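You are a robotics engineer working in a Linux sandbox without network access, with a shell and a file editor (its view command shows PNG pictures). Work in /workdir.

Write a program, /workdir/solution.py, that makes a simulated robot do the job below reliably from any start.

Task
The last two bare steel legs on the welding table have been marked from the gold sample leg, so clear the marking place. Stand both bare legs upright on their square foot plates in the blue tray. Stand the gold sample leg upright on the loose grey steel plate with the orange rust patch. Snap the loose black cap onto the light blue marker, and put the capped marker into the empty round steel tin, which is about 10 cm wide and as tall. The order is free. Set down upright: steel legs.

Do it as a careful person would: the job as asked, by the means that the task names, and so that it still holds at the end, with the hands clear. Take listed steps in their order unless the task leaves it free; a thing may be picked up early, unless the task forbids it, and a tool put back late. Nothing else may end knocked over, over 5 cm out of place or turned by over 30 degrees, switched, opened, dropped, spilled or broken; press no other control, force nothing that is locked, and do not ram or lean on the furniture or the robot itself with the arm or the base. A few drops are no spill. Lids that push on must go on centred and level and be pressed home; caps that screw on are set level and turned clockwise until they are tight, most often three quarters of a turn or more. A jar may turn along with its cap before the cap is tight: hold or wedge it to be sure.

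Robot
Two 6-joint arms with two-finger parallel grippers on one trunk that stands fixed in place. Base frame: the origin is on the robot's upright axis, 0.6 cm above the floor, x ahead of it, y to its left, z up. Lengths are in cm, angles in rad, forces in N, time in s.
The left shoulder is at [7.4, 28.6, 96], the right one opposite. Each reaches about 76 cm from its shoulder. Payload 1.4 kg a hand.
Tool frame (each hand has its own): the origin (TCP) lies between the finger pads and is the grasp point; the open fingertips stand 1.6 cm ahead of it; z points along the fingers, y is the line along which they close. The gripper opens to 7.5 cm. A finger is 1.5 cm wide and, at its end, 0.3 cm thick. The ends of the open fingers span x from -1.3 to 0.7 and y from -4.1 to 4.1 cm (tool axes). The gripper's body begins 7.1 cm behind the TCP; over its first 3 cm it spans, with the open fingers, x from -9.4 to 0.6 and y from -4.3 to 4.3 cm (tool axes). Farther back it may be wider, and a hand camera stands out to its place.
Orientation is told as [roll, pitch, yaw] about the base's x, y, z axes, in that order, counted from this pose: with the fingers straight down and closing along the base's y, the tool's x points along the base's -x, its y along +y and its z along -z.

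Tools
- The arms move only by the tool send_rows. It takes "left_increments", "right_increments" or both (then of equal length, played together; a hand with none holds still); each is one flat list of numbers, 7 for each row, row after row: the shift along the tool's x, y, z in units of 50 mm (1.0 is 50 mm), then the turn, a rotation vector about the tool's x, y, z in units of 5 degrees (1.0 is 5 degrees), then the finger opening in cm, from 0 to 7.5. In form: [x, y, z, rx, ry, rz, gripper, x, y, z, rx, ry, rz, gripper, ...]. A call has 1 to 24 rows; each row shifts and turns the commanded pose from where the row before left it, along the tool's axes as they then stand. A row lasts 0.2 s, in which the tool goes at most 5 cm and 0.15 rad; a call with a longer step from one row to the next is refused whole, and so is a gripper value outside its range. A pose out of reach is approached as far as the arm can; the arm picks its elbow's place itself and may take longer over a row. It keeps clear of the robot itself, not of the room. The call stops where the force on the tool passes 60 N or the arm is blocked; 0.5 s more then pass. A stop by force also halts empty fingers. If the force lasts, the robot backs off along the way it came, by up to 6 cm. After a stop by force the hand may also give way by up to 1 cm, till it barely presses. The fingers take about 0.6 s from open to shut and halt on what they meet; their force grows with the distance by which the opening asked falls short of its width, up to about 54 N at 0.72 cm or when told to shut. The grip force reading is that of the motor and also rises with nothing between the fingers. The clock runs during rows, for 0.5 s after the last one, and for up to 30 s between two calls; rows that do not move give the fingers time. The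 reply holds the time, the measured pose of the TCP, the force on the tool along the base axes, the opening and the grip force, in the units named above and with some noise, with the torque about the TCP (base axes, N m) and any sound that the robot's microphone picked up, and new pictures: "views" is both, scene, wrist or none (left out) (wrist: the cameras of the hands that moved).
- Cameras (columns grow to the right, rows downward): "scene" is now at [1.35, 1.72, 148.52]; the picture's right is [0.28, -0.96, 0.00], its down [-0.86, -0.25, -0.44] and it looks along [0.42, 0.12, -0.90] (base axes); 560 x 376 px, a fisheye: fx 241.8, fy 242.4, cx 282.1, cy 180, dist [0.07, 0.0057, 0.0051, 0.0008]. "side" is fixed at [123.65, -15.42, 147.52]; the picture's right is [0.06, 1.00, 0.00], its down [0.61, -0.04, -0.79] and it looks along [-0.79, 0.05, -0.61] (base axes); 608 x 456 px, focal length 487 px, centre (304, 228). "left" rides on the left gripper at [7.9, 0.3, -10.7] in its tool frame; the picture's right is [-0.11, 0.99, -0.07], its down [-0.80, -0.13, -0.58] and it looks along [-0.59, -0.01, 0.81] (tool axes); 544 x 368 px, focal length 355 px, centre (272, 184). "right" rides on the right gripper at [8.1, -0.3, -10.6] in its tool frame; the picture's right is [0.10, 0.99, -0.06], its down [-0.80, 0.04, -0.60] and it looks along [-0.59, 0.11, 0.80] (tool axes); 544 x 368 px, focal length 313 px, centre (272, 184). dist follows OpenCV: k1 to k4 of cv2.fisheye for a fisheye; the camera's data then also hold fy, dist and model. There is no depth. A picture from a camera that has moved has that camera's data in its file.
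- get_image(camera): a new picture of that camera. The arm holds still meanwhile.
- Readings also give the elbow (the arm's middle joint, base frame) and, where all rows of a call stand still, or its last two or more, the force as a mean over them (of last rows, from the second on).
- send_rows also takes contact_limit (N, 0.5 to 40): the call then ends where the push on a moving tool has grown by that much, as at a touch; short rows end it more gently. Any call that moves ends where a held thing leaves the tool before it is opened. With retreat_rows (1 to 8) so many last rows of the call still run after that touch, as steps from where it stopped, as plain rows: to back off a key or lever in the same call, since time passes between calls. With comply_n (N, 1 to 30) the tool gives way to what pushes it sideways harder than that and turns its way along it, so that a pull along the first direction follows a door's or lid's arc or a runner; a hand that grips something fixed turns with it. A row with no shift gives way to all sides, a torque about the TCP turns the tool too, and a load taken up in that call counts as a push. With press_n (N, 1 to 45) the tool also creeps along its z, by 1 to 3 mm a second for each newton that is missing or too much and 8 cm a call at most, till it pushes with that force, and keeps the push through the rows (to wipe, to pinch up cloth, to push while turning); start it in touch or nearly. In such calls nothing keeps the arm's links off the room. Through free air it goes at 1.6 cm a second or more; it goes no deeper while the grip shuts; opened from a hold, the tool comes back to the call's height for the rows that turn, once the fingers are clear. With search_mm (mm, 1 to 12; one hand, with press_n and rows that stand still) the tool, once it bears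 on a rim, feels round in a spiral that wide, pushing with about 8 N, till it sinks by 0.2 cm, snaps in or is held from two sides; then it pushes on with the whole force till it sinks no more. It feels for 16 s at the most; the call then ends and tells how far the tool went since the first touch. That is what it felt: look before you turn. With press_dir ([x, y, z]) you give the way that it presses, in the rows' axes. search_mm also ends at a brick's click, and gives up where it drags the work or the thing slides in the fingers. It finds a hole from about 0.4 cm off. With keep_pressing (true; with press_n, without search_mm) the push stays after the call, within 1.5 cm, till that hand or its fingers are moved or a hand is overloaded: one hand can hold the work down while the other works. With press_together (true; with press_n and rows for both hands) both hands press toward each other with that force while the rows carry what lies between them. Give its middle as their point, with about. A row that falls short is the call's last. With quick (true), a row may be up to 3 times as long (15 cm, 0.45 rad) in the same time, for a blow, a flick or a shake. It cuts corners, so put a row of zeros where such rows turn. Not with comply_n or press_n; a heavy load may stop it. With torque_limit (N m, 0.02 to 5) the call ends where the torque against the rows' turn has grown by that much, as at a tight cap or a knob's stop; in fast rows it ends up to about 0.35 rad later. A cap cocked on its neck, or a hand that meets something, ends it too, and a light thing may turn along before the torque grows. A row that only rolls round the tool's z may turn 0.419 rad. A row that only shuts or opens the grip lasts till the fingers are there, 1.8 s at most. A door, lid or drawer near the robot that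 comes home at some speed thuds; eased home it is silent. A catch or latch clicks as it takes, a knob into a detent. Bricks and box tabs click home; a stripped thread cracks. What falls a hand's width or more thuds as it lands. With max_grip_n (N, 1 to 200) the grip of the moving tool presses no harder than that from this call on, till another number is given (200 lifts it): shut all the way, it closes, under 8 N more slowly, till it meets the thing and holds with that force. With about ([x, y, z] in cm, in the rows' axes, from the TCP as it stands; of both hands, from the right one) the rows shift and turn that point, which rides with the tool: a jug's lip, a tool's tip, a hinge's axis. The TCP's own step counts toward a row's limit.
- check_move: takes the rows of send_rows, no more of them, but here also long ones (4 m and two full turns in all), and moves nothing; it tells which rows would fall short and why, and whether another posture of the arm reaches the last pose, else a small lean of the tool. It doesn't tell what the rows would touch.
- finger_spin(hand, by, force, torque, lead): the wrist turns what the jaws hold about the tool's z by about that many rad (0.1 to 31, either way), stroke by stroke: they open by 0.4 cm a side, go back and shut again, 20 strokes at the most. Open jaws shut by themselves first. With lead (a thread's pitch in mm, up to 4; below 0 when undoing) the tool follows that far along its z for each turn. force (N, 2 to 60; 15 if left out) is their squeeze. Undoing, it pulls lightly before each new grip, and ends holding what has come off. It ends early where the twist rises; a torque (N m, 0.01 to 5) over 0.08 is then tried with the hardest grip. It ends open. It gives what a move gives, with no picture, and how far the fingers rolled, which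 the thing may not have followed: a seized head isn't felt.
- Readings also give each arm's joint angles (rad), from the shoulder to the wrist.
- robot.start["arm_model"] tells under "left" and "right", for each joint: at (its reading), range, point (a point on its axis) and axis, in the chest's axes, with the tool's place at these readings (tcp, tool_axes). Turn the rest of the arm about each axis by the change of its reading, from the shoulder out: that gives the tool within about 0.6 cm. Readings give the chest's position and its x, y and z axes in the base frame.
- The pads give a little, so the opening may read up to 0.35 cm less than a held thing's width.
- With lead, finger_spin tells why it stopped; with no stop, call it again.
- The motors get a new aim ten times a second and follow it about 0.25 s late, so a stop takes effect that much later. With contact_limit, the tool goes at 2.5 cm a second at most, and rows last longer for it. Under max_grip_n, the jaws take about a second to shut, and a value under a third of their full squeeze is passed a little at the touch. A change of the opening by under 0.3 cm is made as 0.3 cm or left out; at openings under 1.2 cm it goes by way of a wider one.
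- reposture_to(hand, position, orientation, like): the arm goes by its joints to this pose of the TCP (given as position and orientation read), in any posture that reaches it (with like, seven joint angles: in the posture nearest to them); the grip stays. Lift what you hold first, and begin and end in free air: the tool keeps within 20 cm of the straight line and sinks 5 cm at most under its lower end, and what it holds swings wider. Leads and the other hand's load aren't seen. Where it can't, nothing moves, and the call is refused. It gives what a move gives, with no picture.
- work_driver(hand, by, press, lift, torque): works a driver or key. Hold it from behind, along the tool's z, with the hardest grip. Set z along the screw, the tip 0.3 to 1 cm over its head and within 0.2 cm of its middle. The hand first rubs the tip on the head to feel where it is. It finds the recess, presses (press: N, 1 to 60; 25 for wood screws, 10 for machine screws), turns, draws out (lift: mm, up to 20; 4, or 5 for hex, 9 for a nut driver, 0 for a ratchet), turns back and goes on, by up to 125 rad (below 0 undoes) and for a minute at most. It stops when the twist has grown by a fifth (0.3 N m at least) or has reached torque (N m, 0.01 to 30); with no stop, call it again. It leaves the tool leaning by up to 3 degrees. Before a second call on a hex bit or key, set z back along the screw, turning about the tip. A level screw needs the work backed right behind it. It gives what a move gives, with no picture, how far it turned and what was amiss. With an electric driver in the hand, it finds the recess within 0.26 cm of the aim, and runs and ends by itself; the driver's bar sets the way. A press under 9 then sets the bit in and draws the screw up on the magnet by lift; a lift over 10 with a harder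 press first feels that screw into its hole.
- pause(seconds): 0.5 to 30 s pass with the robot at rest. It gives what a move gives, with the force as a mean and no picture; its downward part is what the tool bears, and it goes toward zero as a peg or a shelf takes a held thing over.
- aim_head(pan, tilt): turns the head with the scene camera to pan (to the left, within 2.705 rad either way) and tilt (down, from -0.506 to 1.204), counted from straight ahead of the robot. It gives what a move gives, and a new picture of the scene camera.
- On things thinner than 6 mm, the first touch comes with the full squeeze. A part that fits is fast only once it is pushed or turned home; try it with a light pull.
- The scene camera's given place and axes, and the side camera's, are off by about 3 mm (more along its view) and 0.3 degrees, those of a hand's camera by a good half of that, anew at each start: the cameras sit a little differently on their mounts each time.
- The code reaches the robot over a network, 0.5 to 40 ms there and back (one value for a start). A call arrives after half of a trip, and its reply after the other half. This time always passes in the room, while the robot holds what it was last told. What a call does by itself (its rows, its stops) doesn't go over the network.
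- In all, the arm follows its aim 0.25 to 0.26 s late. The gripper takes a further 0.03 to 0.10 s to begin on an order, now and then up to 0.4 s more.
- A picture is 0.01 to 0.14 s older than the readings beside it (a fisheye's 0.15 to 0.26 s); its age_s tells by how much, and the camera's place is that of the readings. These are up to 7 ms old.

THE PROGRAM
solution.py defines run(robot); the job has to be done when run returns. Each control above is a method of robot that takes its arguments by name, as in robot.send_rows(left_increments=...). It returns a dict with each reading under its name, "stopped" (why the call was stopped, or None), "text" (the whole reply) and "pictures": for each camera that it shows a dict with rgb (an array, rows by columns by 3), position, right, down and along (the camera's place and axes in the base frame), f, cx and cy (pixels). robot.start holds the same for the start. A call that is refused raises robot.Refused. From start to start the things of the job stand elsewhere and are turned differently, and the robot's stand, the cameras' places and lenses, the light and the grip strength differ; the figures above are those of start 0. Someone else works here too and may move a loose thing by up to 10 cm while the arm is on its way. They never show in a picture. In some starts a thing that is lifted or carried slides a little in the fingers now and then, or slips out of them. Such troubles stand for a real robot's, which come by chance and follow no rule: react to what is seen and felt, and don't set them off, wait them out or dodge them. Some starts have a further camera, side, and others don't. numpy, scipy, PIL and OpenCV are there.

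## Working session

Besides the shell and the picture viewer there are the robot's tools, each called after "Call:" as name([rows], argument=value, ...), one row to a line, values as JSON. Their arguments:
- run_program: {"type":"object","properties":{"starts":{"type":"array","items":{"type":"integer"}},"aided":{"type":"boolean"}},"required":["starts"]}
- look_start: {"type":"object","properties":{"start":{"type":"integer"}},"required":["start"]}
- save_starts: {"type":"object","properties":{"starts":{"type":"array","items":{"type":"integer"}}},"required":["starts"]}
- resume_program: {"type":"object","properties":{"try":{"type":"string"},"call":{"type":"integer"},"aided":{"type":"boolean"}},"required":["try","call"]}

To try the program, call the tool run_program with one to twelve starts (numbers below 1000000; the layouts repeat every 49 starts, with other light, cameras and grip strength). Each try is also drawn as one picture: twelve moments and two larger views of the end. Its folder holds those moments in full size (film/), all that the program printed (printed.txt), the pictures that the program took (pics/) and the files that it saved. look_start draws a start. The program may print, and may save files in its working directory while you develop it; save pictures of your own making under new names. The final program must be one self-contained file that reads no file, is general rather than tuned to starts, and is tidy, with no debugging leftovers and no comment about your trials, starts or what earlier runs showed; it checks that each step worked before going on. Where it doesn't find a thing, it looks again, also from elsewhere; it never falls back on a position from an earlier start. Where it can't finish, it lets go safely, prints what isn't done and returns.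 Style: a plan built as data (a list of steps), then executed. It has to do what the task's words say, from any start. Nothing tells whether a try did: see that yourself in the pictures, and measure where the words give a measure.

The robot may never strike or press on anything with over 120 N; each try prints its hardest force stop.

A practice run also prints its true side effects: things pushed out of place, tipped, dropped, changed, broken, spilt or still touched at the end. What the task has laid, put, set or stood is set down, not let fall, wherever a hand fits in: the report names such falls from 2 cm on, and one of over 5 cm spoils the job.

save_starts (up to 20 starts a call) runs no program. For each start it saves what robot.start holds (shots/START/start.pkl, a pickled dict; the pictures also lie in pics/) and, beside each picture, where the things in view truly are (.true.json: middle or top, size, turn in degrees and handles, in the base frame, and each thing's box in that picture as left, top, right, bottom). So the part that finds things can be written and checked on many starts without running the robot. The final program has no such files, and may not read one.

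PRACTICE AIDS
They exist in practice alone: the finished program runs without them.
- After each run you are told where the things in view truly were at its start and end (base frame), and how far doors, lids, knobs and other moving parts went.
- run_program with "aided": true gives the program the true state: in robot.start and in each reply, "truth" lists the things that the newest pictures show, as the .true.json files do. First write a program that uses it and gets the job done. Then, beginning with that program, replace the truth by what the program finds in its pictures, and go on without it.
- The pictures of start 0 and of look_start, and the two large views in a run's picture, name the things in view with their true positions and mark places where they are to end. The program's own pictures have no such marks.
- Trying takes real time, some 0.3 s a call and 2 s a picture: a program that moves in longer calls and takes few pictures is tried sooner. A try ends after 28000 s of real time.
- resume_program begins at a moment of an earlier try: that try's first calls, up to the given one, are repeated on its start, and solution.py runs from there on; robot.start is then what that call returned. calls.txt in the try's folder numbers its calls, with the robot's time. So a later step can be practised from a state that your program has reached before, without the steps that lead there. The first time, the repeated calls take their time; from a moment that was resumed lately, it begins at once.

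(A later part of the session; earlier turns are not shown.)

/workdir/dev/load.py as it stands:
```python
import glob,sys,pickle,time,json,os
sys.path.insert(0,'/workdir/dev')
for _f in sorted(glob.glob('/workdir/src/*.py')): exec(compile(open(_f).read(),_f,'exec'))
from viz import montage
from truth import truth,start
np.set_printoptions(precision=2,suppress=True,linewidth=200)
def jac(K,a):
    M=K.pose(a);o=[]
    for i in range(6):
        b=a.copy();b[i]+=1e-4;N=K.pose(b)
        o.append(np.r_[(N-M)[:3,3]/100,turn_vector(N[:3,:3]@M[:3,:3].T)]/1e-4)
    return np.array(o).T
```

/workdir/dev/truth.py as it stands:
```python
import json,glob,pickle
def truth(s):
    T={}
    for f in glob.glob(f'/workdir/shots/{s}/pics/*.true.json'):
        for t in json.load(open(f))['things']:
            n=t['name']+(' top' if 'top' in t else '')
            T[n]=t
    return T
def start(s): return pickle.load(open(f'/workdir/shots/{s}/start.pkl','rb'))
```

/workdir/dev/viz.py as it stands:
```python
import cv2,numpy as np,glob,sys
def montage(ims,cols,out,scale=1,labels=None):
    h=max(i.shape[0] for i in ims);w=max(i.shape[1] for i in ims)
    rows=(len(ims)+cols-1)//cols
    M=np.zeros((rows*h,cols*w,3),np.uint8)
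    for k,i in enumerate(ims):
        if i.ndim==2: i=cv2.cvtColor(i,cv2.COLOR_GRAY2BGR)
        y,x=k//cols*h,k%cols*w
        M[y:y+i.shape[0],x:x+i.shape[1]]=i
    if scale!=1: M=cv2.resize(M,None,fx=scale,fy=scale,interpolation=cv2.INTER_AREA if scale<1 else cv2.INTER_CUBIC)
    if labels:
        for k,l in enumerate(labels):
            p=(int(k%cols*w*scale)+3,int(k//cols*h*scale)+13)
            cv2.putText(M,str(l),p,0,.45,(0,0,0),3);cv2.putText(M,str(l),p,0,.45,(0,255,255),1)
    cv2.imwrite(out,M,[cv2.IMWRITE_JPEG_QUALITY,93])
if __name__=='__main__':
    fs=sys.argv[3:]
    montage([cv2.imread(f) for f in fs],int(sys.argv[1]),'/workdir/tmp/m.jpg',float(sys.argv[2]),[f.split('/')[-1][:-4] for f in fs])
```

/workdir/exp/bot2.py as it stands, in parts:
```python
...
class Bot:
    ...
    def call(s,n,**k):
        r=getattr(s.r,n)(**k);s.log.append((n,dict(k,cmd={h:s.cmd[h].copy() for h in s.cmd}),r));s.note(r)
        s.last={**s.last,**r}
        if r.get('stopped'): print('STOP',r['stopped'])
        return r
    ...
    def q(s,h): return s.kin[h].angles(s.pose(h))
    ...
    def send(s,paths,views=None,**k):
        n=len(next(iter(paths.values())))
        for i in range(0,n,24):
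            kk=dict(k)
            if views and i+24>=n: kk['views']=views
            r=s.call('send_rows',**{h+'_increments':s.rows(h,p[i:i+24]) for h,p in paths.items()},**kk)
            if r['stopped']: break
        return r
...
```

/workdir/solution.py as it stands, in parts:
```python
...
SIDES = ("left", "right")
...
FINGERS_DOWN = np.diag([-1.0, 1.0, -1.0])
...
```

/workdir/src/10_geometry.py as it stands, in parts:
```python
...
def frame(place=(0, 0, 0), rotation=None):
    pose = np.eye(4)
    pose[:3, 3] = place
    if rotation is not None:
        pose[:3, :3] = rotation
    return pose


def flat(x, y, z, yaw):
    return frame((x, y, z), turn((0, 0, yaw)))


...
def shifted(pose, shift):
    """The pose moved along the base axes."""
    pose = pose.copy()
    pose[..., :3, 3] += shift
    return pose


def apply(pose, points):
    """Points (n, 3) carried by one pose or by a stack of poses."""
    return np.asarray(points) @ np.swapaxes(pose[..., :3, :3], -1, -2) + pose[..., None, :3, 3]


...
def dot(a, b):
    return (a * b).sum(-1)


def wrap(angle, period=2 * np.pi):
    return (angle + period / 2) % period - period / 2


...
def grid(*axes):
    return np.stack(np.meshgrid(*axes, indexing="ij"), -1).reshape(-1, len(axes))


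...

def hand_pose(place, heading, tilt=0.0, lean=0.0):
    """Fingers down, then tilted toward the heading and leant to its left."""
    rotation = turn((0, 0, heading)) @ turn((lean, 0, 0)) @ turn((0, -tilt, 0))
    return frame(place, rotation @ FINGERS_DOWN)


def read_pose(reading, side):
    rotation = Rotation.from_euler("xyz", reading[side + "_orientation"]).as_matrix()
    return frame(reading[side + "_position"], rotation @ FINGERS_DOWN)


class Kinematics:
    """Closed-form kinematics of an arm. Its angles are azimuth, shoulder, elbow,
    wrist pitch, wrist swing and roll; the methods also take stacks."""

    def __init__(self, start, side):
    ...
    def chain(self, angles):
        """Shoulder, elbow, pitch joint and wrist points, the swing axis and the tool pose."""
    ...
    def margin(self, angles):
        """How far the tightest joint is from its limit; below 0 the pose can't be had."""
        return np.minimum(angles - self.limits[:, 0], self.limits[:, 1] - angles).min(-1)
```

View /workdir/tmp/m.jpg

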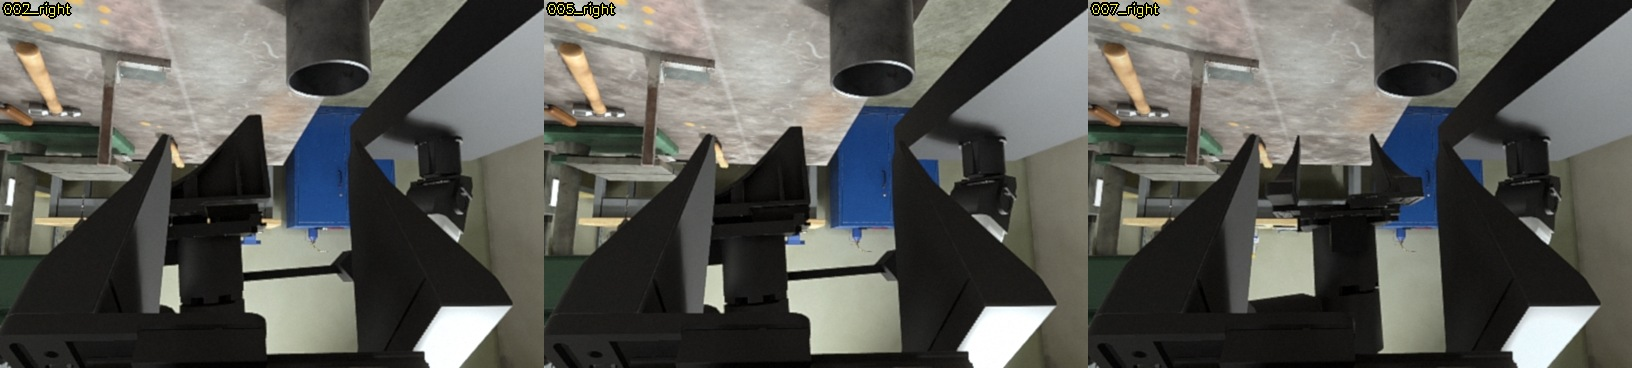

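```bash
cd /workdir; python3 - <<'E'
import re
s=open('src/10_geometry.py').read()
a=s.index('def hand_pose');b=s.index('def read_pose')
s=s[:a]+'''def hand_pose(place, heading, tilt=0.0, lean=0.0):
    """Fingers down, then tilted toward the heading and leant to its left; takes stacks too."""
    turns = np.stack(np.broadcast_arrays(heading, lean, np.negative(tilt)), -1)
    pose = np.tile(np.eye(4), turns.shape[:-1] + (1, 1))
    pose[..., :3, :3] = Rotation.from_euler("ZXY", turns).as_matrix() @ FINGERS_DOWN
    return shifted(pose, place)


def hand_turns(pose):
    """Heading, tilt and lean of a tool pose."""
    heading, lean, tilt = Rotation.from_matrix(pose[..., :3, :3] @ FINGERS_DOWN).as_euler("ZXY").T
    return heading, -tilt, lean


'''+s[b:]
open('src/10_geometry.py','w').write(s)
E
cat > src/20_space.py <<'E'


# ---------------------------------------------------------------- shapes and free space

@dataclass
class Solid:
    """A box, with its upright corners rounded; with a wall, a tube open at both ends."""
    pose: np.ndarray
    half: np.ndarray
    corner: float = 0.0
    wall: float = 0.0

    def at(self, pose):
        return Solid(pose @ self.pose, self.half, self.corner, self.wall)

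    def distance(self, points):
        beyond = abs((points - self.pose[:3, 3]) @ self.pose[:3, :3]) - self.half
        around = corner_distance(beyond[..., 0] + self.corner, beyond[..., 1] + self.corner) - self.corner
        if self.wall:
            around = abs(around + self.wall / 2) - self.wall / 2
        return corner_distance(around, beyond[..., 2])

    def hides(self, points, eye):
        """Whether the box lies between the eye and each point."""
        origin = (eye - self.pose[:3, 3]) @ self.pose[:3, :3]
        rays = (points - eye) @ self.pose[:3, :3] + 1e-9
        low, high = (0.03 - self.half - origin) / rays, (self.half - 0.03 - origin) / rays
        enter, leave = np.minimum(low, high).max(-1), np.maximum(low, high).min(-1)
        return (enter < leave) & (enter < 1) & (leave > 0)


def corner_distance(a, b):
    return np.hypot(np.maximum(a, 0), np.maximum(b, 0)) + np.minimum(np.maximum(a, b), 0)


def block(low, high, corner=0.0, wall=0.0):
    return Solid(frame(np.add(low, high) / 2), np.subtract(high, low) / 2, corner, wall)


def beads(a, b, count):
    """A row of balls (x, y, z, radius) from a to b."""
    return np.linspace(a, b, count)


def clearance(balls, solids, floor=-np.inf):
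    """Least gap between each set of balls and the solids or the floor."""
    gaps = balls[..., 2] - floor
    for solid in solids:
        gaps = np.minimum(gaps, solid.distance(balls[..., :3]))
    return (gaps - balls[..., 3]).min(-1)


def carried(pose, balls):
    centres = apply(pose, balls[:, :3])
    return np.concatenate([centres, np.broadcast_to(balls[:, 3:], centres.shape[:-1] + (1,))], -1)


SHELF = block((-10, -42.5, 77), (16.3, 42.5, 85.8))
TRUNK = [SHELF, block((-7, -3, 85), (-1, 3, 160), 3),
         block((2, 26, 85), (10, 34, 100), 4), block((2, -34, 85), (10, -26, 100), 4)]
FINGER_BALLS = np.array([
    (-0.2, 0.15, 0.85, 0.75), (-0.6, 0.3, -0.7, 1.3), (-0.4, 0.6, -2.6, 1.3), (-2.5, 0.6, -2.8, 1.4),
    (-0.6, 1.5, -5.2, 1.8), (-3.2, 1.5, -5.0, 1.8), (-5.8, 1.5, -5.6, 1.7), (-8.3, 1.5, -6.3, 1.6)])
PALM_BALLS = np.vstack([
    grid((-7.8, -4.4, -1.0), (-2.8, 0, 2.8), [-8.3], [1.9]),
    beads((-4.4, 0, -11, 3.2), (-4.4, 0, -18, 3.3), 3),
    beads((1, 0, -12, 1.0), (6, 0, -12, 1.0), 3), (8.9, 0, -11.9, 2.1)])


def hand_balls(opening):
    finger = FINGER_BALLS + (0, opening / 2, 0, 0)
    return np.vstack([finger, finger * (1, -1, 1, 1), PALM_BALLS])


def link_balls(kinematics, angles):
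    """Balls that cover the arm from the middle of the upper arm to the wrist's motor."""
    (shoulder, elbow, pitch, wrist), hinge, _ = kinematics.chain(angles)
    centres = [shoulder + part * (elbow - shoulder) for part in (0.55, 0.8)]
    centres += [elbow + part * (pitch - elbow) for part in (0, 0.25, 0.5, 0.75, 1)]
    centres = np.stack(centres + [wrist + 6.5 * hinge], -2)
    radii = np.array([4.0, 4.5, 8.0, 7.5, 6.0, 5.0, 4.6, 4.0])[:, None]
    return np.concatenate([centres, np.broadcast_to(radii, centres.shape[:-1] + (1,))], -1)


@dataclass
class Space:
    """Where one arm, with this opening and load, may go among the solids."""
    kinematics: Kinematics
    solids: list
    table: float
    opening: float = 7.5
    load: np.ndarray = None

    def room(self, poses, joint_margin=0.06):
        """Clearance of arm and hand at each tool pose; -9 where the arm can't take it."""
        angles = self.kinematics.angles(poses)
        able = self.kinematics.margin(angles) > joint_margin
        hand = carried(poses[able], hand_balls(self.opening))
        links = link_balls(self.kinematics, angles[able])
        gaps = clearance(np.concatenate([hand, links], -2), self.solids, self.table)
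        if self.load is not None:
            load = carried(poses[able], self.load)
            gaps = np.minimum(gaps, clearance(load, self.solids, self.table))
            hand = np.concatenate([hand, load], -2)
        shoulder, elbow = (point[:, None] for point in self.kinematics.chain(angles[able])[0][:2])
        offsets, upper = hand[..., :3] - shoulder, elbow - shoulder
        part = np.clip(dot(offsets, upper) / dot(upper, upper), 0, 1)[..., None]
        own = (norm(offsets - part * upper, axis=-1) - hand[..., 3] - 3.5).min(-1)
        result = np.full(len(poses), -9.0)
        result[able] = np.minimum(gaps, own)
        return result

    def polar(self, pose):
        x, y, _ = pose[:3, 3] - self.kinematics.base
        heading, tilt, lean = hand_turns(pose)
        azimuth = np.arctan2(y, x)
        return np.array([np.hypot(x, y), azimuth, pose[2, 3], wrap(heading - azimuth), tilt, lean])

    def through(self, stations):
        """Tool poses about 2 cm apart along the polar stations."""
        states = [stations[:1]]
        for a, b in zip(stations, stations[1:]):
            reach, azimuth, rise, heading, tilt, lean = b - a
            length = max(norm([reach, azimuth * max(a[0], b[0]), rise]),
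                         28 * norm([azimuth + heading, abs(tilt) + abs(lean)]))
            states.append(np.linspace(a, b, int(length / 2) + 2)[1:])
        reach, azimuth, z, heading, tilt, lean = np.vstack(states).T
        x, y, _ = self.kinematics.base
        place = np.c_[x + reach * np.cos(azimuth), y + reach * np.sin(azimuth), z]
        return hand_pose(place, heading + azimuth, tilt, lean)

    def route(self, start, goal, gap=2.5, level=False, tries=400):
        """A short free way as tool poses, or None. A level one keeps the tilt and stays low."""
        ends = self.room(np.array([start, goal]), -1)
        slack = min(0.04, self.kinematics.margin(self.kinematics.angles(start)) - 0.02)
        a, b = self.polar(start), self.polar(goal)
        chance = np.random.default_rng(0)
        spread = (8, 0.25, 3, 0.6, 0, 0) if level else (8, 0.25, 9, 0.5, 0.4, 0.1)
        detours = chance.normal(size=(tries, 3, 6)) * 0.6 + chance.normal(size=(tries, 1, 6)) * 0.8
        detours *= np.linspace(0, 1.6, tries)[:, None, None] * spread
        detours[..., 2] = abs(detours[..., 2])
        for detour in detours:
            poses = self.through(np.vstack([a, a + np.outer((0.12, 0.5, 0.88), b - a) + detour, b]))
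            angles = self.kinematics.angles(poses)
            if self.kinematics.margin(angles).min() < slack or abs(np.diff(angles, axis=0)).max() > 0.3:
                continue
            steps = np.arange(len(poses))
            needed = np.minimum(gap, np.minimum(ends[0] + 0.15 * steps, ends[1] + 0.15 * steps[::-1]) - 0.4)
            if (self.room(poses, -1) >= needed).all():
                return poses
        return None
E
cat > exp/e3.py <<'E'
def solids(b,h):
    S=list(TRUNK)
    for n,t in b.truth.items():
        if 'size' not in t: continue
        if 'top' in t: c=np.add(t['top'],[0,0,1.7]);sz=[30,24,4]
        else: c=t['centre'];sz=t['size']
        if 'marker' in n: continue
        S.append(Solid(flat(*c,np.radians(t['yaw'])),np.array(sz)/2))
    o='left' if h=='right' else 'right'
    B=np.vstack([link_balls(b.kin[o],b.q(o)),carried(b.pose(o),np.array([(-4,0,-6,9),(0,0,-1,5),(8,0,-12,4),(-4,0,-15,5.)]))])
    return S+[Solid(frame(x[:3]),np.full(3,x[3]),x[3]) for x in B]
def goto(b,h,G,z,**k):
    P=Space(b.kin[h],solids(b,h),z).route(b.cmd[h],G,3)
    if P is None: print('no route');return
    b.send({h:list(P[1:-1][1::2])+[P[-1]]*2},**k)
def park(b,h,az):
    K=b.kin[h];return hand_pose(K.base+[27*np.cos(az),27*np.sin(az),5],az,.25)
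def look(b,h,c,z,rng,dist):
    K=b.kin[h];N=400
    az=np.arctan2(*(c-K.base)[1::-1])
    P=hand_pose(np.zeros(3),az+rng.normal(size=N)*.6,rng.uniform(-.3,.7,N),rng.normal(size=N)*.12)
    a=np.radians(rng.uniform(20,32,N));d=rng.uniform(*dist,N)
    t=np.c_[7.9-d*np.sin(a),rng.normal(size=N),-10.7+d*np.cos(a)]
    P=shifted(P,c-np.einsum('nij,nj->ni',P[:,:3,:3],t))
    ok=Space(K,solids(b,h),z).room(P)>2.5
    if ok.any(): goto(b,h,P[ok][0],z,views='wrist')
    else: print('no look',h,c)
def go(b):
    t=b.truth;z=t['marker']['centre'][2]-.65;rng=np.random.default_rng(int(abs(b.last['left_position'][0])*100))
    C={n:np.array(v.get('centre',v.get('top'))) for n,v in t.items() if 'size' in v}
    c=C['blue steel tray'];pan=np.arctan2(c[1],c[0])
    goto(b,'left',park(b,'left',1.5),z);goto(b,'right',park(b,'right',-1.7 if pan>-.4 else -2.4),z)
    b.call('aim_head',pan=0.,tilt=.95)
    b.call('aim_head',pan=float(pan)+.3,tilt=.9)
    b.call('aim_head',pan=float(pan)-.3,tilt=.9)
    for h in SIDES:
        for n,dist in [('marked steel leg',(25,36)),('quench tin',(22,34)),('marker cap',(15,24)),('blue steel tray',(30,42)),('marker',(18,30)),('rusty plate',(24,36)),('fresh steel leg',(25,36)),('gold sample leg',(25,42))]:
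            if n not in C or norm((C[n]-b.kin[h].base)[:2])>(80 if 'leg' in n or 'tray' in n else 60): continue
            if h=='left' and n in('rusty plate','fresh steel leg','gold sample leg'): continue
            c=C[n].copy()
            if 'leg' in n: c[2]-=5
            look(b,h,c,z,rng,dist)
        if h=='left': goto(b,h,park(b,h,1.5),z)
E
cat src/00*.py src/10*.py src/20*.py exp/bot2.py exp/e3.py > solution.py
```

```text
(no output)
```

Call:
run_program(starts=[0,1,2,3,4,5,6,7,8,9,11,27], aided=true)

```text
start 0: the program ran to its end; ended at 56 s after 19 calls; force stops 0; side effects: none; picture: runs/006_start0/film.png
truly, at the start (base frame, cm): fresh steel leg middle [57.6, -26.6, 80.3], turned 63.0 degrees; blue steel tray top [60.6, 0.9, 71.7], turned 171.0 degrees; marked steel leg middle [56.8, 22.5, 80.3], turned 179.0 degrees; gold sample leg middle [75.5, -34.0, 80.3], turned -34.0 degrees; rusty plate middle [36.8, -28.0, 71.7], turned 10.0 degrees; marker middle [45.9, -15.1, 72.1], turned -89.0 degrees; quench tin middle [28.2, 14.0, 76.4], turned 45.0 degrees; marker cap middle [37.6, -6.5, 72.1], turned -86.0 degrees; blue steel tray middle [60.6, 0.9, 73.4], turned 171.0 degrees
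truly, at the end (base frame, cm): fresh steel leg middle [57.6, -26.6, 80.3], turned 63.0 degrees; blue steel tray top [60.6, 0.9, 71.7], turned 171.0 degrees; marked steel leg middle [56.8, 22.5, 80.3], turned 179.0 degrees; gold sample leg middle [75.5, -34.0, 80.3], turned -34.0 degrees; rusty plate middle [36.8, -28.0, 71.7], turned 10.0 degrees; marker middle [45.9, -15.1, 72.1], turned -89.0 degrees; quench tin middle [28.2, 14.0, 76.4], turned 45.0 degrees; electrode stub middle [73.9, -61.3, 71.7], turned -68.0 degrees; tape scrap middle [55.2, -69.4, 71.6], its own corners [[53.4, -68.2, 71.5], [54.8, -71.5, 71.9], [57.0, -70.5, 71.9], [55.6, -67.3, 71.5]], 100% lying open; marker cap middle [37.6, -6.5, 72.1], turned -86.0 degrees; slotted angle iron middle [75.5, -76.5, 72.7], turned -66.0 degrees

start 1: the program ran to its end; ended at 61 s after 21 calls; force stops 0; side effects: none; picture: runs/006_start1/film.png
truly, at the start (base frame, cm): fresh steel leg middle [52.6, -33.2, 80.1], turned -69.0 degrees; blue steel tray top [62.2, 0.4, 71.4], turned 6.0 degrees; marked steel leg middle [40.9, 36.7, 80.1], turned 93.0 degrees; gold sample leg middle [69.4, -32.4, 80.1], turned 107.0 degrees; rusty plate middle [25.1, -34.7, 71.4], turned 95.0 degrees; marker middle [38.5, -12.5, 71.8], turned -80.0 degrees; quench tin middle [36.2, 17.9, 76.2], turned 14.0 degrees; marker cap middle [30.1, -5.7, 71.9], turned -83.0 degrees; tape scrap middle [50.6, -67.7, 71.3], its own corners [[48.7, -66.7, 71.2], [50.3, -69.8, 71.6], [52.4, -68.7, 71.6], [50.8, -65.6, 71.2]], 100% lying open
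truly, at the end (base frame, cm): fresh steel leg middle [52.6, -33.2, 80.1], turned -69.0 degrees; blue steel tray top [62.2, 0.4, 71.4], turned 6.0 degrees; marked steel leg middle [40.9, 36.7, 80.1], turned 93.0 degrees; gold sample leg middle [69.4, -32.4, 80.1], turned 107.0 degrees; rusty plate middle [25.1, -34.7, 71.4], turned 95.0 degrees; marker middle [38.5, -12.5, 71.8], turned -80.0 degrees; quench tin middle [36.2, 17.9, 76.2], turned 14.0 degrees; blue steel tray middle [62.2, 0.4, 73.2], turned 6.0 degrees; marker cap middle [30.1, -5.7, 71.9], turned -83.0 degrees
truly, parts that move: drill switch turns from 0 (shut) to 90 (open) degrees: 0 at the start, 0 to 0 on the way, 0 at the end; drill chuck turns from 0 (shut) to 360 (open) degrees: 0 at the start, 0 to 0 on the way, 0 at the end

start 2: the program ran to its end; ended at 54 s after 19 calls; force stops 0; side effects: none; picture: runs/006_start2/film.png
truly, at the start (base frame, cm): fresh steel leg middle [51.8, -31.6, 81.0], turned -105.0 degrees; blue steel tray top [67.6, -3.3, 72.4], turned -90.0 degrees; marked steel leg middle [52.3, 37.5, 81.0], turned 53.0 degrees; gold sample leg middle [70.4, -25.3, 81.0], turned 2.0 degrees; rusty plate middle [30.1, -22.2, 72.4], turned 60.0 degrees; marker middle [38.5, -6.2, 72.8], turned -105.0 degrees; quench tin middle [27.0, 13.7, 77.1], turned 128.0 degrees; marker cap middle [32.5, 0.3, 72.8], turned -94.0 degrees; tape scrap middle [41.1, -64.5, 72.3], its own corners [[39.5, -63.1, 72.2], [40.4, -66.5, 72.6], [42.7, -65.8, 72.6], [41.8, -62.4, 72.2]], 100% lying open
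truly, at the end (base frame, cm): fresh steel leg middle [51.8, -31.6, 81.0], turned -105.0 degrees; blue steel tray top [67.6, -3.3, 72.4], turned -90.0 degrees; marked steel leg middle [52.3, 37.5, 81.0], turned 53.0 degrees; gold sample leg middle [70.4, -25.3, 81.0], turned 2.0 degrees; rusty plate middle [30.1, -22.2, 72.4], turned 60.0 degrees; marker middle [38.5, -6.2, 72.8], turned -105.0 degrees; quench tin middle [27.0, 13.7, 77.1], turned 128.0 degrees; blue steel tray middle [67.6, -3.3, 74.1], turned -90.0 degrees; marker cap middle [32.5, 0.3, 72.8], turned -94.0 degrees

start 3: the program ran to its end; ended at 54 s after 19 calls; force stops 0; side effects: none; picture: runs/006_start3/film.png
truly, at the start (base frame, cm): fresh steel leg middle [62.1, -25.8, 81.8], turned 20.0 degrees; blue steel tray top [73.6, -1.8, 73.2], turned 118.0 degrees; marked steel leg middle [54.4, 34.8, 81.8], turned 76.0 degrees; gold sample leg middle [74.1, -32.1, 81.8], turned -108.0 degrees; rusty plate middle [36.1, -17.0, 73.2], turned -42.0 degrees; marker middle [43.4, 0.0, 73.6], turned -75.0 degrees; quench tin middle [27.0, 15.8, 77.9], turned -28.0 degrees; marker cap middle [35.7, 5.5, 73.6], turned -91.0 degrees; tape scrap middle [47.1, -58.8, 73.1], its own corners [[45.4, -57.5, 72.9], [46.5, -60.9, 73.4], [48.8, -60.1, 73.4], [47.7, -56.7, 72.9]], 100% lying open
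truly, at the end (base frame, cm): fresh steel leg middle [62.1, -25.8, 81.8], turned 20.0 degrees; blue steel tray top [73.6, -1.8, 73.2], turned 118.0 degrees; marked steel leg middle [54.4, 34.8, 81.8], turned 76.0 degrees; gold sample leg middle [74.1, -32.1, 81.8], turned -108.0 degrees; rusty plate middle [36.1, -17.0, 73.2], turned -42.0 degrees; marker middle [43.4, 0.0, 73.6], turned -75.0 degrees; quench tin middle [27.0, 15.8, 77.9], turned -28.0 degrees; tape scrap middle [47.1, -58.8, 73.1], its own corners [[45.4, -57.5, 72.9], [46.5, -60.9, 73.4], [48.8, -60.1, 73.4], [47.7, -56.7, 72.9]], 100% lying open; slotted angle iron middle [62.0, -65.2, 74.2], turned -6.0 degrees; electrode stub middle [73.7, -57.8, 73.2], turned -135.0 degrees; steel clip middle [76.8, -64.4, 73.9], turned -95.0 degrees; steel clip middle [82.1, -59.7, 73.9], turned -14.0 degrees
truly, parts that move: torch trigger slides from 0 (shut) to 5 (open) mm: -0 at the start, -0 to -0 on the way, -0 at the end

start 4: the program ran to its end; ended at 54 s after 21 calls; force stops 0; side effects: none; picture: runs/006_start4/film.png
truly, at the start (base frame, cm): fresh steel leg middle [57.0, -33.6, 81.9], turned -83.0 degrees; blue steel tray top [69.7, 3.8, 73.2], turned 93.0 degrees; marked steel leg middle [39.8, 33.7, 81.9], turned 111.0 degrees; gold sample leg middle [70.4, -31.7, 81.9], turned -53.0 degrees; rusty plate middle [40.1, -21.9, 73.2], turned -157.0 degrees; marker middle [43.0, -11.2, 73.6], turned -95.0 degrees; quench tin middle [24.9, 20.4, 78.0], turned -111.0 degrees; marker cap middle [33.6, -1.0, 73.7], turned -85.0 degrees; tape scrap middle [51.6, -63.8, 73.2], its own corners [[49.7, -62.7, 73.0], [51.2, -65.9, 73.5], [53.4, -64.9, 73.5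], [51.9, -61.7, 73.0]], 100% lying open
truly, at the end (base frame, cm): fresh steel leg middle [57.0, -33.6, 81.9], turned -83.0 degrees; blue steel tray top [69.7, 3.8, 73.2], turned 93.0 degrees; marked steel leg middle [39.8, 33.7, 81.9], turned 111.0 degrees; gold sample leg middle [70.4, -31.7, 81.9], turned -53.0 degrees; rusty plate middle [40.1, -21.9, 73.2], turned -157.0 degrees; marker middle [43.0, -11.2, 73.6], turned -95.0 degrees; quench tin middle [24.9, 20.4, 78.0], turned -111.0 degrees; blue steel tray middle [69.7, 3.8, 75.0], turned 93.0 degrees; marker cap middle [33.6, -1.0, 73.7], turned -85.0 degrees; electrode stub middle [68.9, -54.8, 73.2], turned -116.0 degrees

start 5: the program ran to its end; ended at 57 s after 19 calls; force stops 0; side effects: none; picture: runs/006_start5/film.png
truly, at the start (base frame, cm): fresh steel leg middle [43.3, -22.3, 81.5], turned -168.0 degrees; blue steel tray top [71.9, -0.1, 72.9], turned 170.0 degrees; marked steel leg middle [59.6, 29.7, 81.5], turned -57.0 degrees; gold sample leg middle [79.4, -26.9, 81.5], turned -11.0 degrees; rusty plate middle [27.6, -23.6, 72.9], turned 12.0 degrees; marker middle [45.2, -7.7, 73.3], turned -107.0 degrees; quench tin middle [35.6, 12.7, 77.6], turned 74.0 degrees; marker cap middle [36.5, 1.7, 73.4], turned -91.0 degrees; tape scrap middle [48.0, -62.5, 72.8], its own corners [[46.3, -61.2, 72.7], [47.4, -64.6, 73.1], [49.7, -63.8, 73.1], [48.6, -60.5, 72.7]], 100% lying open
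truly, at the end (base frame, cm): fresh steel leg middle [43.3, -22.3, 81.5], turned -168.0 degrees; blue steel tray top [71.9, -0.1, 72.9], turned 170.0 degrees; marked steel leg middle [59.6, 29.7, 81.5], turned -57.0 degrees; gold sample leg middle [79.4, -26.9, 81.5], turned -11.0 degrees; rusty plate middle [27.6, -23.6, 72.9], turned 12.0 degrees; marker middle [45.2, -7.7, 73.3], turned -107.0 degrees; quench tin middle [35.6, 12.7, 77.6], turned 74.0 degrees; blue steel tray middle [71.9, -0.1, 74.6], turned 170.0 degrees; marker cap middle [36.5, 1.7, 73.4], turned -91.0 degrees
no route

start 6: the program ran to its end; ended at 56 s after 20 calls; force stops 0; side effects: none; picture: runs/006_start6/film.png
truly, at the start (base frame, cm): fresh steel leg middle [62.4, -31.3, 80.5], turned -162.0 degrees; blue steel tray top [76.2, 0.3, 71.9], turned 161.0 degrees; marked steel leg middle [61.9, 25.9, 80.5], turned 67.0 degrees; gold sample leg middle [76.7, -26.5, 80.5], turned -12.0 degrees; rusty plate middle [43.9, -23.8, 71.9], turned -165.0 degrees; marker middle [46.7, -4.4, 72.3], turned -86.0 degrees; quench tin middle [40.8, 22.5, 76.6], turned -15.0 degrees; marker cap middle [38.6, 1.7, 72.3], turned -84.0 degrees
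truly, at the end (base frame, cm): fresh steel leg middle [62.4, -31.3, 80.5], turned -162.0 degrees; blue steel tray top [76.2, 0.3, 71.9], turned 161.0 degrees; marked steel leg middle [61.9, 25.9, 80.5], turned 67.0 degrees; gold sample leg middle [76.7, -26.5, 80.5], turned -12.0 degrees; rusty plate middle [43.9, -23.8, 71.9], turned -165.0 degrees; marker middle [46.7, -4.4, 72.3], turned -86.0 degrees; quench tin middle [40.8, 22.5, 76.6], turned -15.0 degrees; marker cap middle [38.6, 1.7, 72.3], turned -84.0 degrees; blue steel tray middle [76.2, 0.3, 73.6], turned 161.0 degrees; tape scrap middle [57.7, -60.8, 71.8], its own corners [[55.9, -59.7, 71.7], [57.4, -62.9, 72.1], [59.5, -61.8, 72.1], [58.0, -58.6, 71.7]], 100% lying open
truly, parts that move: torch trigger slides from 0 (shut) to 5 (open) mm: -0 at the start, -0 to -0 on the way, -0 at the end

start 7: the program ran to its end; ended at 49 s after 18 calls; force stops 0; side effects: none; picture: runs/006_start7/film.png
truly, at the start (base frame, cm): fresh steel leg middle [64.4, -29.7, 81.5], turned -99.0 degrees; blue steel tray top [72.4, -3.1, 72.8], turned -162.0 degrees; marked steel leg middle [62.7, 38.9, 81.5], turned 46.0 degrees; gold sample leg middle [79.3, -30.7, 81.5], turned -92.0 degrees; rusty plate middle [46.0, -29.9, 72.8], turned 115.0 degrees; marker middle [47.3, -11.2, 73.2], turned -73.0 degrees; quench tin middle [44.3, 17.3, 77.6], turned 115.0 degrees; marker cap middle [40.7, -4.8, 73.3], turned -88.0 degrees
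truly, at the end (base frame, cm): fresh steel leg middle [64.4, -29.7, 81.5], turned -99.0 degrees; blue steel tray top [72.4, -3.1, 72.8], turned -162.0 degrees; marked steel leg middle [62.7, 38.9, 81.5], turned 46.0 degrees; gold sample leg middle [79.3, -30.7, 81.5], turned -92.0 degrees; rusty plate middle [46.0, -29.9, 72.8], turned 115.0 degrees; marker middle [47.3, -11.2, 73.2], turned -73.0 degrees; quench tin middle [44.3, 17.3, 77.6], turned 115.0 degrees; marker cap middle [40.7, -4.8, 73.3], turned -88.0 degrees; blue steel tray middle [72.4, -3.1, 74.6], turned -162.0 degrees; tape scrap middle [55.9, -68.3, 72.7], its own corners [[54.1, -67.1, 72.6], [55.4, -70.3, 73.0], [57.7, -69.5, 73.0], [56.4, -66.2, 72.6]], 100% lying open; slotted angle iron middle [70.6, -69.5, 73.7], turned -55.0 degrees

start 8: the program ran to its end; ended at 47 s after 17 calls; force stops 0; side effects: none; picture: runs/006_start8/film.png
truly, at the start (base frame, cm): fresh steel leg middle [59.4, -20.6, 80.2], turned -16.0 degrees; blue steel tray top [73.2, -0.7, 71.6], turned 173.0 degrees; marked steel leg middle [55.0, 36.6, 80.2], turned 118.0 degrees; gold sample leg middle [74.2, -25.8, 80.2], turned 27.0 degrees; rusty plate middle [27.9, -19.9, 71.6], turned 83.0 degrees; marker middle [42.5, -6.4, 72.0], turned -69.0 degrees; quench tin middle [37.3, 22.0, 76.3], turned 142.0 degrees; marker cap middle [36.0, 0.0, 72.0], turned -88.0 degrees; tape scrap middle [51.2, -63.5, 71.5], its own corners [[49.5, -62.3, 71.4], [50.8, -65.5, 71.8], [53.0, -64.6, 71.8], [51.7, -61.4, 71.4]], 100% lying open
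truly, at the end (base frame, cm): fresh steel leg middle [59.4, -20.6, 80.2], turned -16.0 degrees; blue steel tray top [73.2, -0.7, 71.6], turned 173.0 degrees; marked steel leg middle [55.0, 36.6, 80.2], turned 118.0 degrees; gold sample leg middle [74.2, -25.8, 80.2], turned 27.0 degrees; rusty plate middle [27.9, -19.9, 71.6], turned 83.0 degrees; marker middle [42.5, -6.4, 72.0], turned -69.0 degrees; quench tin middle [37.3, 22.0, 76.3], turned 142.0 degrees; marker cap middle [36.0, 0.0, 72.0], turned -88.0 degrees; blue steel tray middle [73.2, -0.7, 73.3], turned 173.0 degrees; tape scrap middle [51.2, -63.5, 71.5], its own corners [[49.5, -62.3, 71.4], [50.8, -65.5, 71.8], [53.0, -64.6, 71.8], [51.7, -61.4, 71.4]], 100% lying open; slotted angle iron middle [69.2, -64.6, 72.5], turned -79.0 degrees

start 9: the program ran to its end; ended at 50 s after 19 calls; force stops 0; side effects: none; picture: runs/006_start9/film.png
truly, at the start (base frame, cm): fresh steel leg middle [61.1, -15.2, 81.6], turned -17.0 degrees; blue steel tray top [70.5, 15.6, 72.9], turned 82.0 degrees; marked steel leg middle [53.6, 42.8, 81.6], turned -52.0 degrees; gold sample leg middle [80.0, -16.5, 81.6], turned -76.0 degrees; rusty plate middle [41.1, -10.9, 72.9], turned 164.0 degrees; marker middle [45.3, 8.3, 73.3], turned -73.0 degrees; quench tin middle [25.1, 21.3, 77.7], turned -76.0 degrees; marker cap middle [34.9, 13.7, 73.4], turned -84.0 degrees; tape scrap middle [54.5, -48.6, 72.9], its own corners [[52.7, -47.5, 72.7], [54.2, -50.7, 73.2], [56.4, -49.7, 73.2], [54.8, -46.5, 72.7]], 100% lying open
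truly, at the end (base frame, cm): fresh steel leg middle [61.1, -15.2, 81.6], turned -17.0 degrees; blue steel tray top [70.5, 15.6, 72.9], turned 82.0 degrees; marked steel leg middle [53.6, 42.8, 81.6], turned -52.0 degrees; gold sample leg middle [80.0, -16.5, 81.6], turned -76.0 degrees; rusty plate middle [41.1, -10.9, 72.9], turned 164.0 degrees; marker middle [45.3, 8.3, 73.3], turned -73.0 degrees; quench tin middle [25.1, 21.3, 77.7], turned -76.0 degrees; blue steel tray middle [70.5, 15.6, 74.7], turned 82.0 degrees; tape scrap middle [54.5, -48.6, 72.9], its own corners [[52.7, -47.5, 72.7], [54.2, -50.7, 73.2], [56.4, -49.7, 73.2], [54.8, -46.5, 72.7]], 100% lying open; marker cap middle [34.9, 13.7, 73.4], turned -84.0 degrees; electrode stub middle [74.5, -47.6, 72.9], turned -111.0 degrees; steel clip middle [82.9, -44.0, 73.7], turned -46.0 degrees

start 11: the program ran to its end; ended at 51 s after 18 calls; force stops 0; side effects: none; picture: runs/006_start11/film.png
truly, at the start (base frame, cm): fresh steel leg middle [27.2, -58.4, 80.8], turned -125.0 degrees; blue steel tray top [55.1, -50.1, 72.2], turned -136.0 degrees; marked steel leg middle [74.3, -20.7, 80.8], turned -32.0 degrees; gold sample leg middle [34.9, -83.4, 80.8], turned -127.0 degrees; rusty plate middle [14.0, -49.8, 72.2], turned 47.0 degrees; marker middle [26.2, -37.4, 72.6], turned -132.0 degrees; quench tin middle [37.6, -11.1, 76.9], turned 14.0 degrees; marker cap middle [29.3, -24.1, 72.6], turned -142.0 degrees
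truly, at the end (base frame, cm): fresh steel leg middle [27.2, -58.4, 80.8], turned -125.0 degrees; blue steel tray top [55.1, -50.1, 72.2], turned -136.0 degrees; marked steel leg middle [74.3, -20.7, 80.8], turned -32.0 degrees; gold sample leg middle [34.9, -83.4, 80.8], turned -127.0 degrees; rusty plate middle [14.0, -49.8, 72.2], turned 47.0 degrees; marker middle [26.2, -37.4, 72.6], turned -132.0 degrees; quench tin middle [31.0, -12.6, 76.9], turned 14.0 degrees; slotted angle iron middle [-0.8, -86.8, 73.2], turned -108.0 degrees; electrode stub middle [6.1, -90.4, 72.2], turned 141.0 degrees; steel clip middle [8.6, -96.6, 72.9], turned -120.0 degrees; blue steel tray middle [55.1, -50.1, 73.9], turned -136.0 degrees; tape scrap middle [-13.0, -73.8, 72.1], its own corners [[-13.1, -71.6, 71.9], [-15.0, -74.6, 72.4], [-12.9, -75.9, 72.4], [-11.1, -72.9, 71.9]], 100% lying open
no look left [ 29.3 -24.1  72.6]

start 27: the program ran to its end; ended at 35 s after 13 calls; force stops 0; side effects: none; picture: runs/006_start27/film.png
truly, at the start (base frame, cm): fresh steel leg middle [3.7, -67.6, 81.9], turned -66.0 degrees; blue steel tray top [26.7, -77.2, 73.2], turned -82.0 degrees; marked steel leg middle [65.6, -57.0, 81.9], turned 48.0 degrees; gold sample leg middle [4.8, -89.0, 81.9], turned -1.0 degrees; rusty plate middle [5.2, -46.6, 73.2], turned -173.0 degrees; marker middle [18.4, -50.4, 73.6], turned -158.0 degrees; quench tin middle [51.7, -32.2, 78.0], turned 61.0 degrees; marker cap middle [25.7, -42.6, 73.7], turned -176.0 degrees; blue steel tray middle [26.7, -77.2, 75.0], turned -82.0 degrees
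truly, at the end (base frame, cm): fresh steel leg middle [3.7, -67.6, 81.9], turned -66.0 degrees; blue steel tray top [26.7, -77.2, 73.2], turned -82.0 degrees; marked steel leg middle [65.6, -57.0, 81.9], turned 48.0 degrees; gold sample leg middle [4.8, -89.0, 81.9], turned -1.0 degrees; rusty plate middle [5.2, -46.6, 73.2], turned -173.0 degrees; marker middle [18.4, -50.4, 73.6], turned -158.0 degrees; quench tin middle [51.7, -32.2, 78.0], turned 61.0 degrees; blue steel tray middle [26.7, -77.2, 75.0], turned -82.0 degrees; marker cap middle [25.7, -42.6, 73.7], turned -176.0 degrees
no route
```

```bash
cd /workdir; cat > src/30_view.py <<'E'


# ---------------------------------------------------------------- pictures

class View:
    """A picture with its camera's model."""

    def __init__(self, picture):
        self.rgb = np.asarray(picture["rgb"], np.float32)
        axes = np.c_[picture["right"], picture["down"], picture["along"]]
        self.pose = frame(picture["position"], Rotation.from_matrix(axes).as_matrix())
        self.focal = np.array([picture["f"], picture.get("fy", picture["f"])])
        self.centre = np.array([picture["cx"], picture["cy"]]) - 0.5
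        self.fisheye = picture["dist"] if picture.get("model") == "fisheye" else None

    def pixels(self, points, pose=None):
        pose = self.pose if pose is None else pose
        local = (points - pose[:3, 3]) @ pose[:3, :3]
        if self.fisheye is None:
            gain = 1 / np.maximum(local[..., 2], 0.1)
        else:
            radius = np.hypot(local[..., 0], local[..., 1]) + 1e-9
            angle = np.arctan2(radius, local[..., 2])
            gain = angle * np.polyval([*self.fisheye[::-1], 1], angle * angle) / radius
        return local[..., :2] * gain[..., None] * self.focal + self.centre

    def colours(self, points):
        return sample(self.rgb, self.pixels(points))


def sample(image, pixels):
    """Bilinear values of an image at any array of pixels; zero outside."""
    rows = np.clip(pixels, -9, 9999).astype(np.float32).reshape(-1, pixels.shape[-2], 2)
    values = [cv2.remap(image, rows[i:i + 30000], None, cv2.INTER_LINEAR) for i in range(0, len(rows), 30000)]
    return np.concatenate(values).reshape(pixels.shape[:-1] + image.shape[2:])
E
cat >> dev/load.py <<'E'
def runs(pat): return sorted(glob.glob(f'/workdir/runs/{pat}'),key=lambda f:(f.split('/')[-1][:3],int(f.split('start')[-1].split('_')[0])))
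def log(r): return pickle.load(open(r+'/log.pkl','rb'))
def bgr(x): return np.ascontiguousarray(np.clip(x,0,255).astype(np.uint8)[...,::-1])
E
python3 - <<'E'
exec(open('/workdir/dev/load.py').read())
o=[]
for r in runs('006*'):
    L=log(r);P=[x['pictures']['scene'] for n,k,x in L if n=='aim_head']
    v=View(P[0] if r[-2:] not in('11','27') else P[1]);c=truth(int(r.split('start')[-1]))['marker']['centre']
    u=v.pixels(np.array(c)*[1.15,1.1,1])
    o.append(cv2.getRectSubPix(bgr(v.rgb),(290,200),(int(u[0])-12.5,int(u[1])-.5)))
montage(o,3,'tmp/m.jpg',2)
E
```

```text
(no output)
```

View /workdir/tmp/m.jpg

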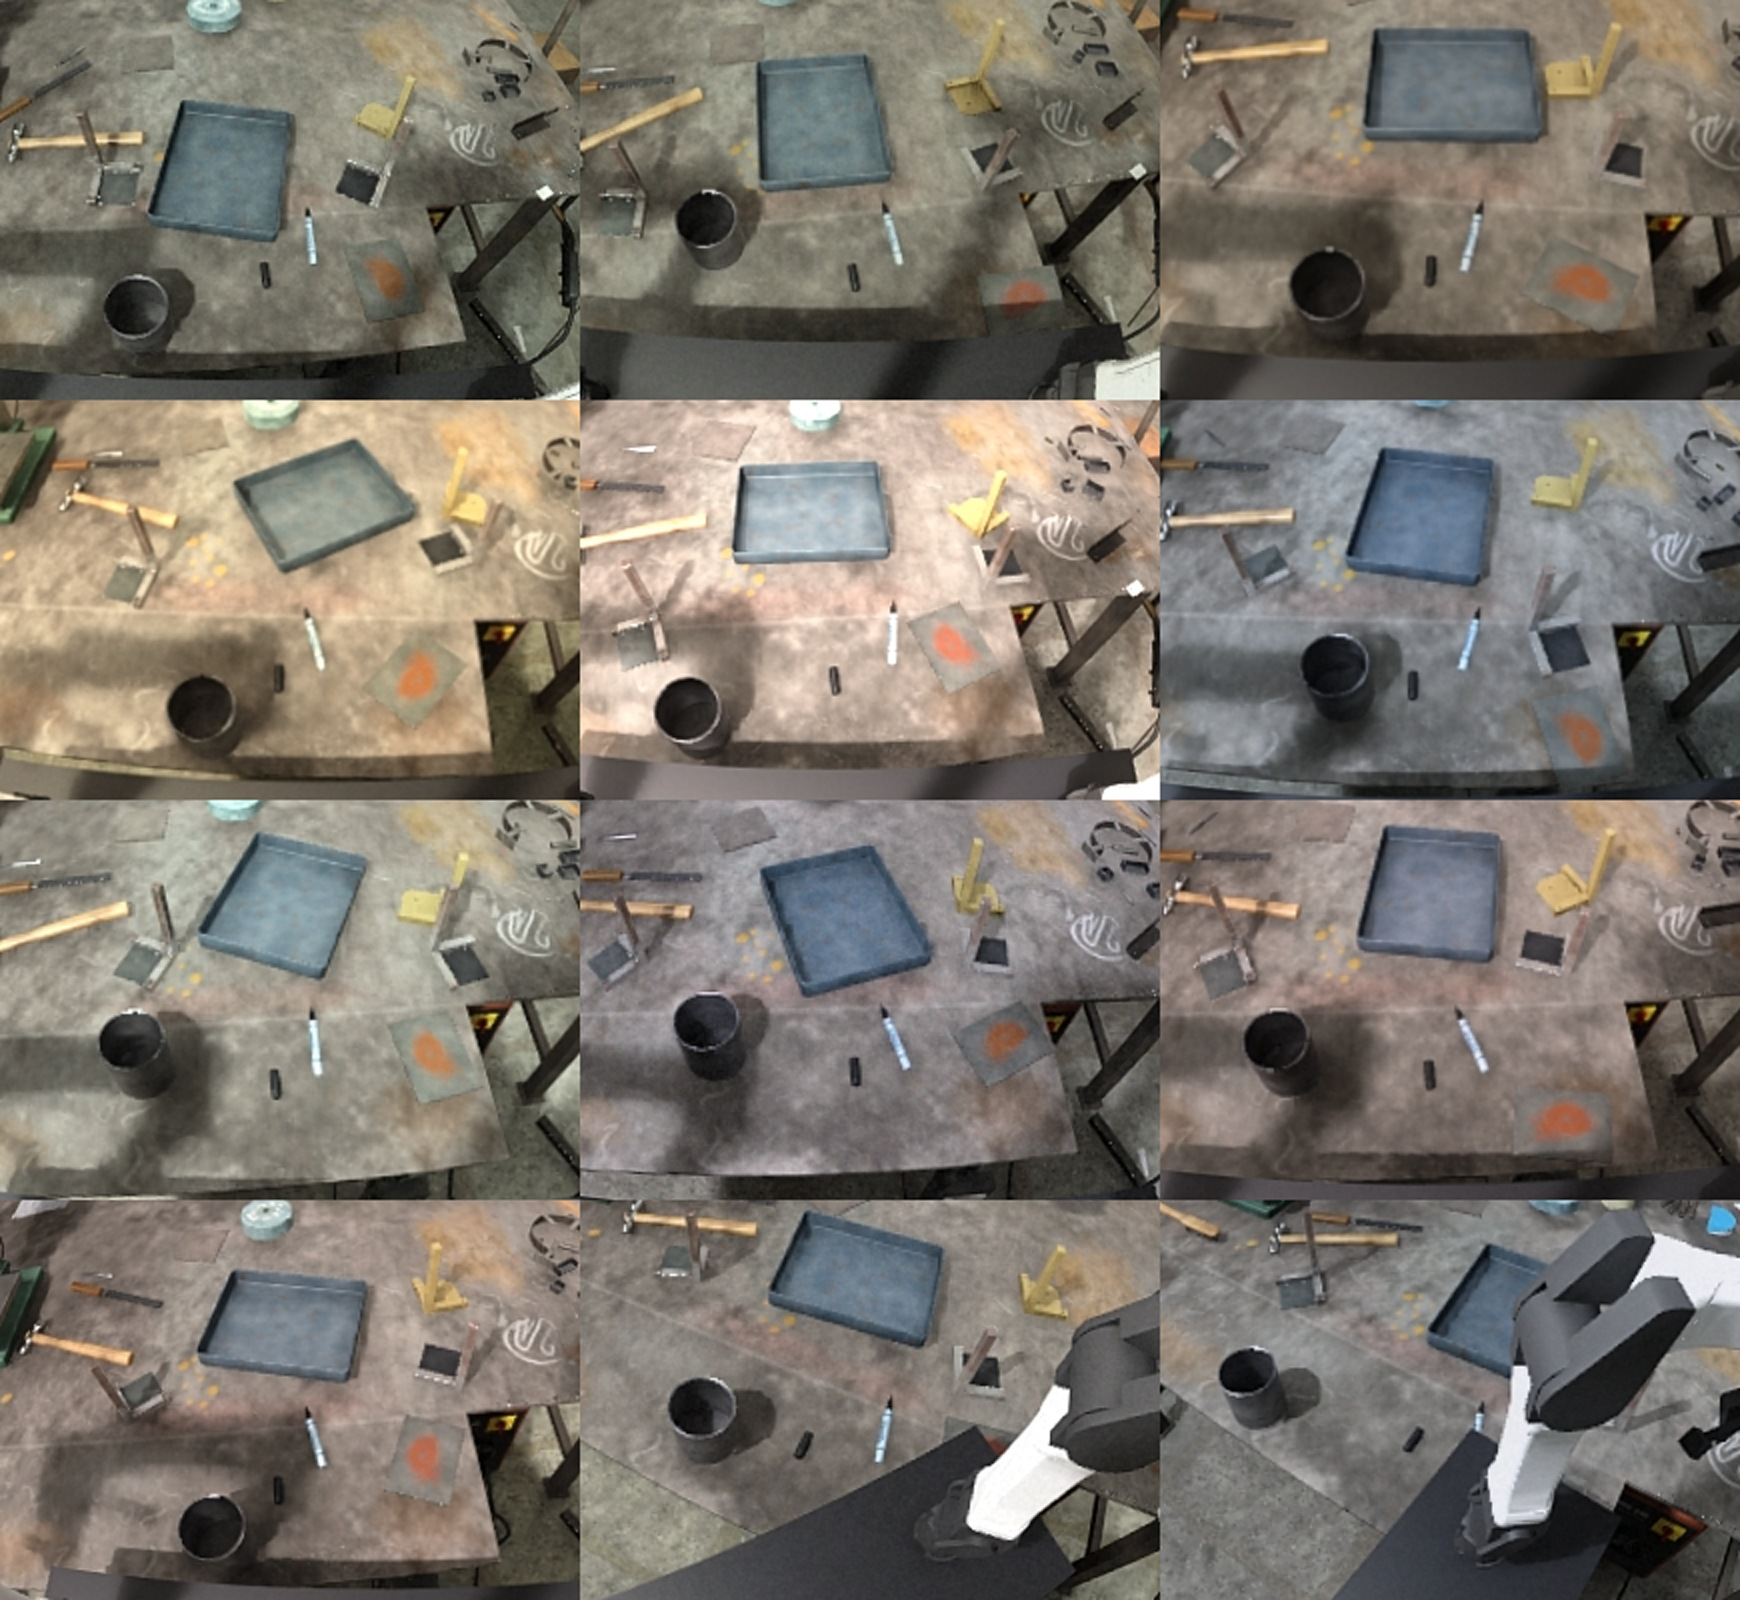

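```bash
cd /workdir; python3 - <<'E'
exec(open('/workdir/dev/load.py').read())
o=[];lab=[]
for j,r in enumerate(runs('006*')[:10]):
    L=log(r);P=[p for n,k,x in L if n=='send_rows' for p in x.get('pictures',{}).values()]
    for i in (j,(j+5)%len(P)):
        if i<len(P): o.append(bgr(P[i]['rgb']));lab.append((j,i))
montage(o[:16],4,'tmp/m.jpg',.85,lab)
E
```

```text
(no output)
```

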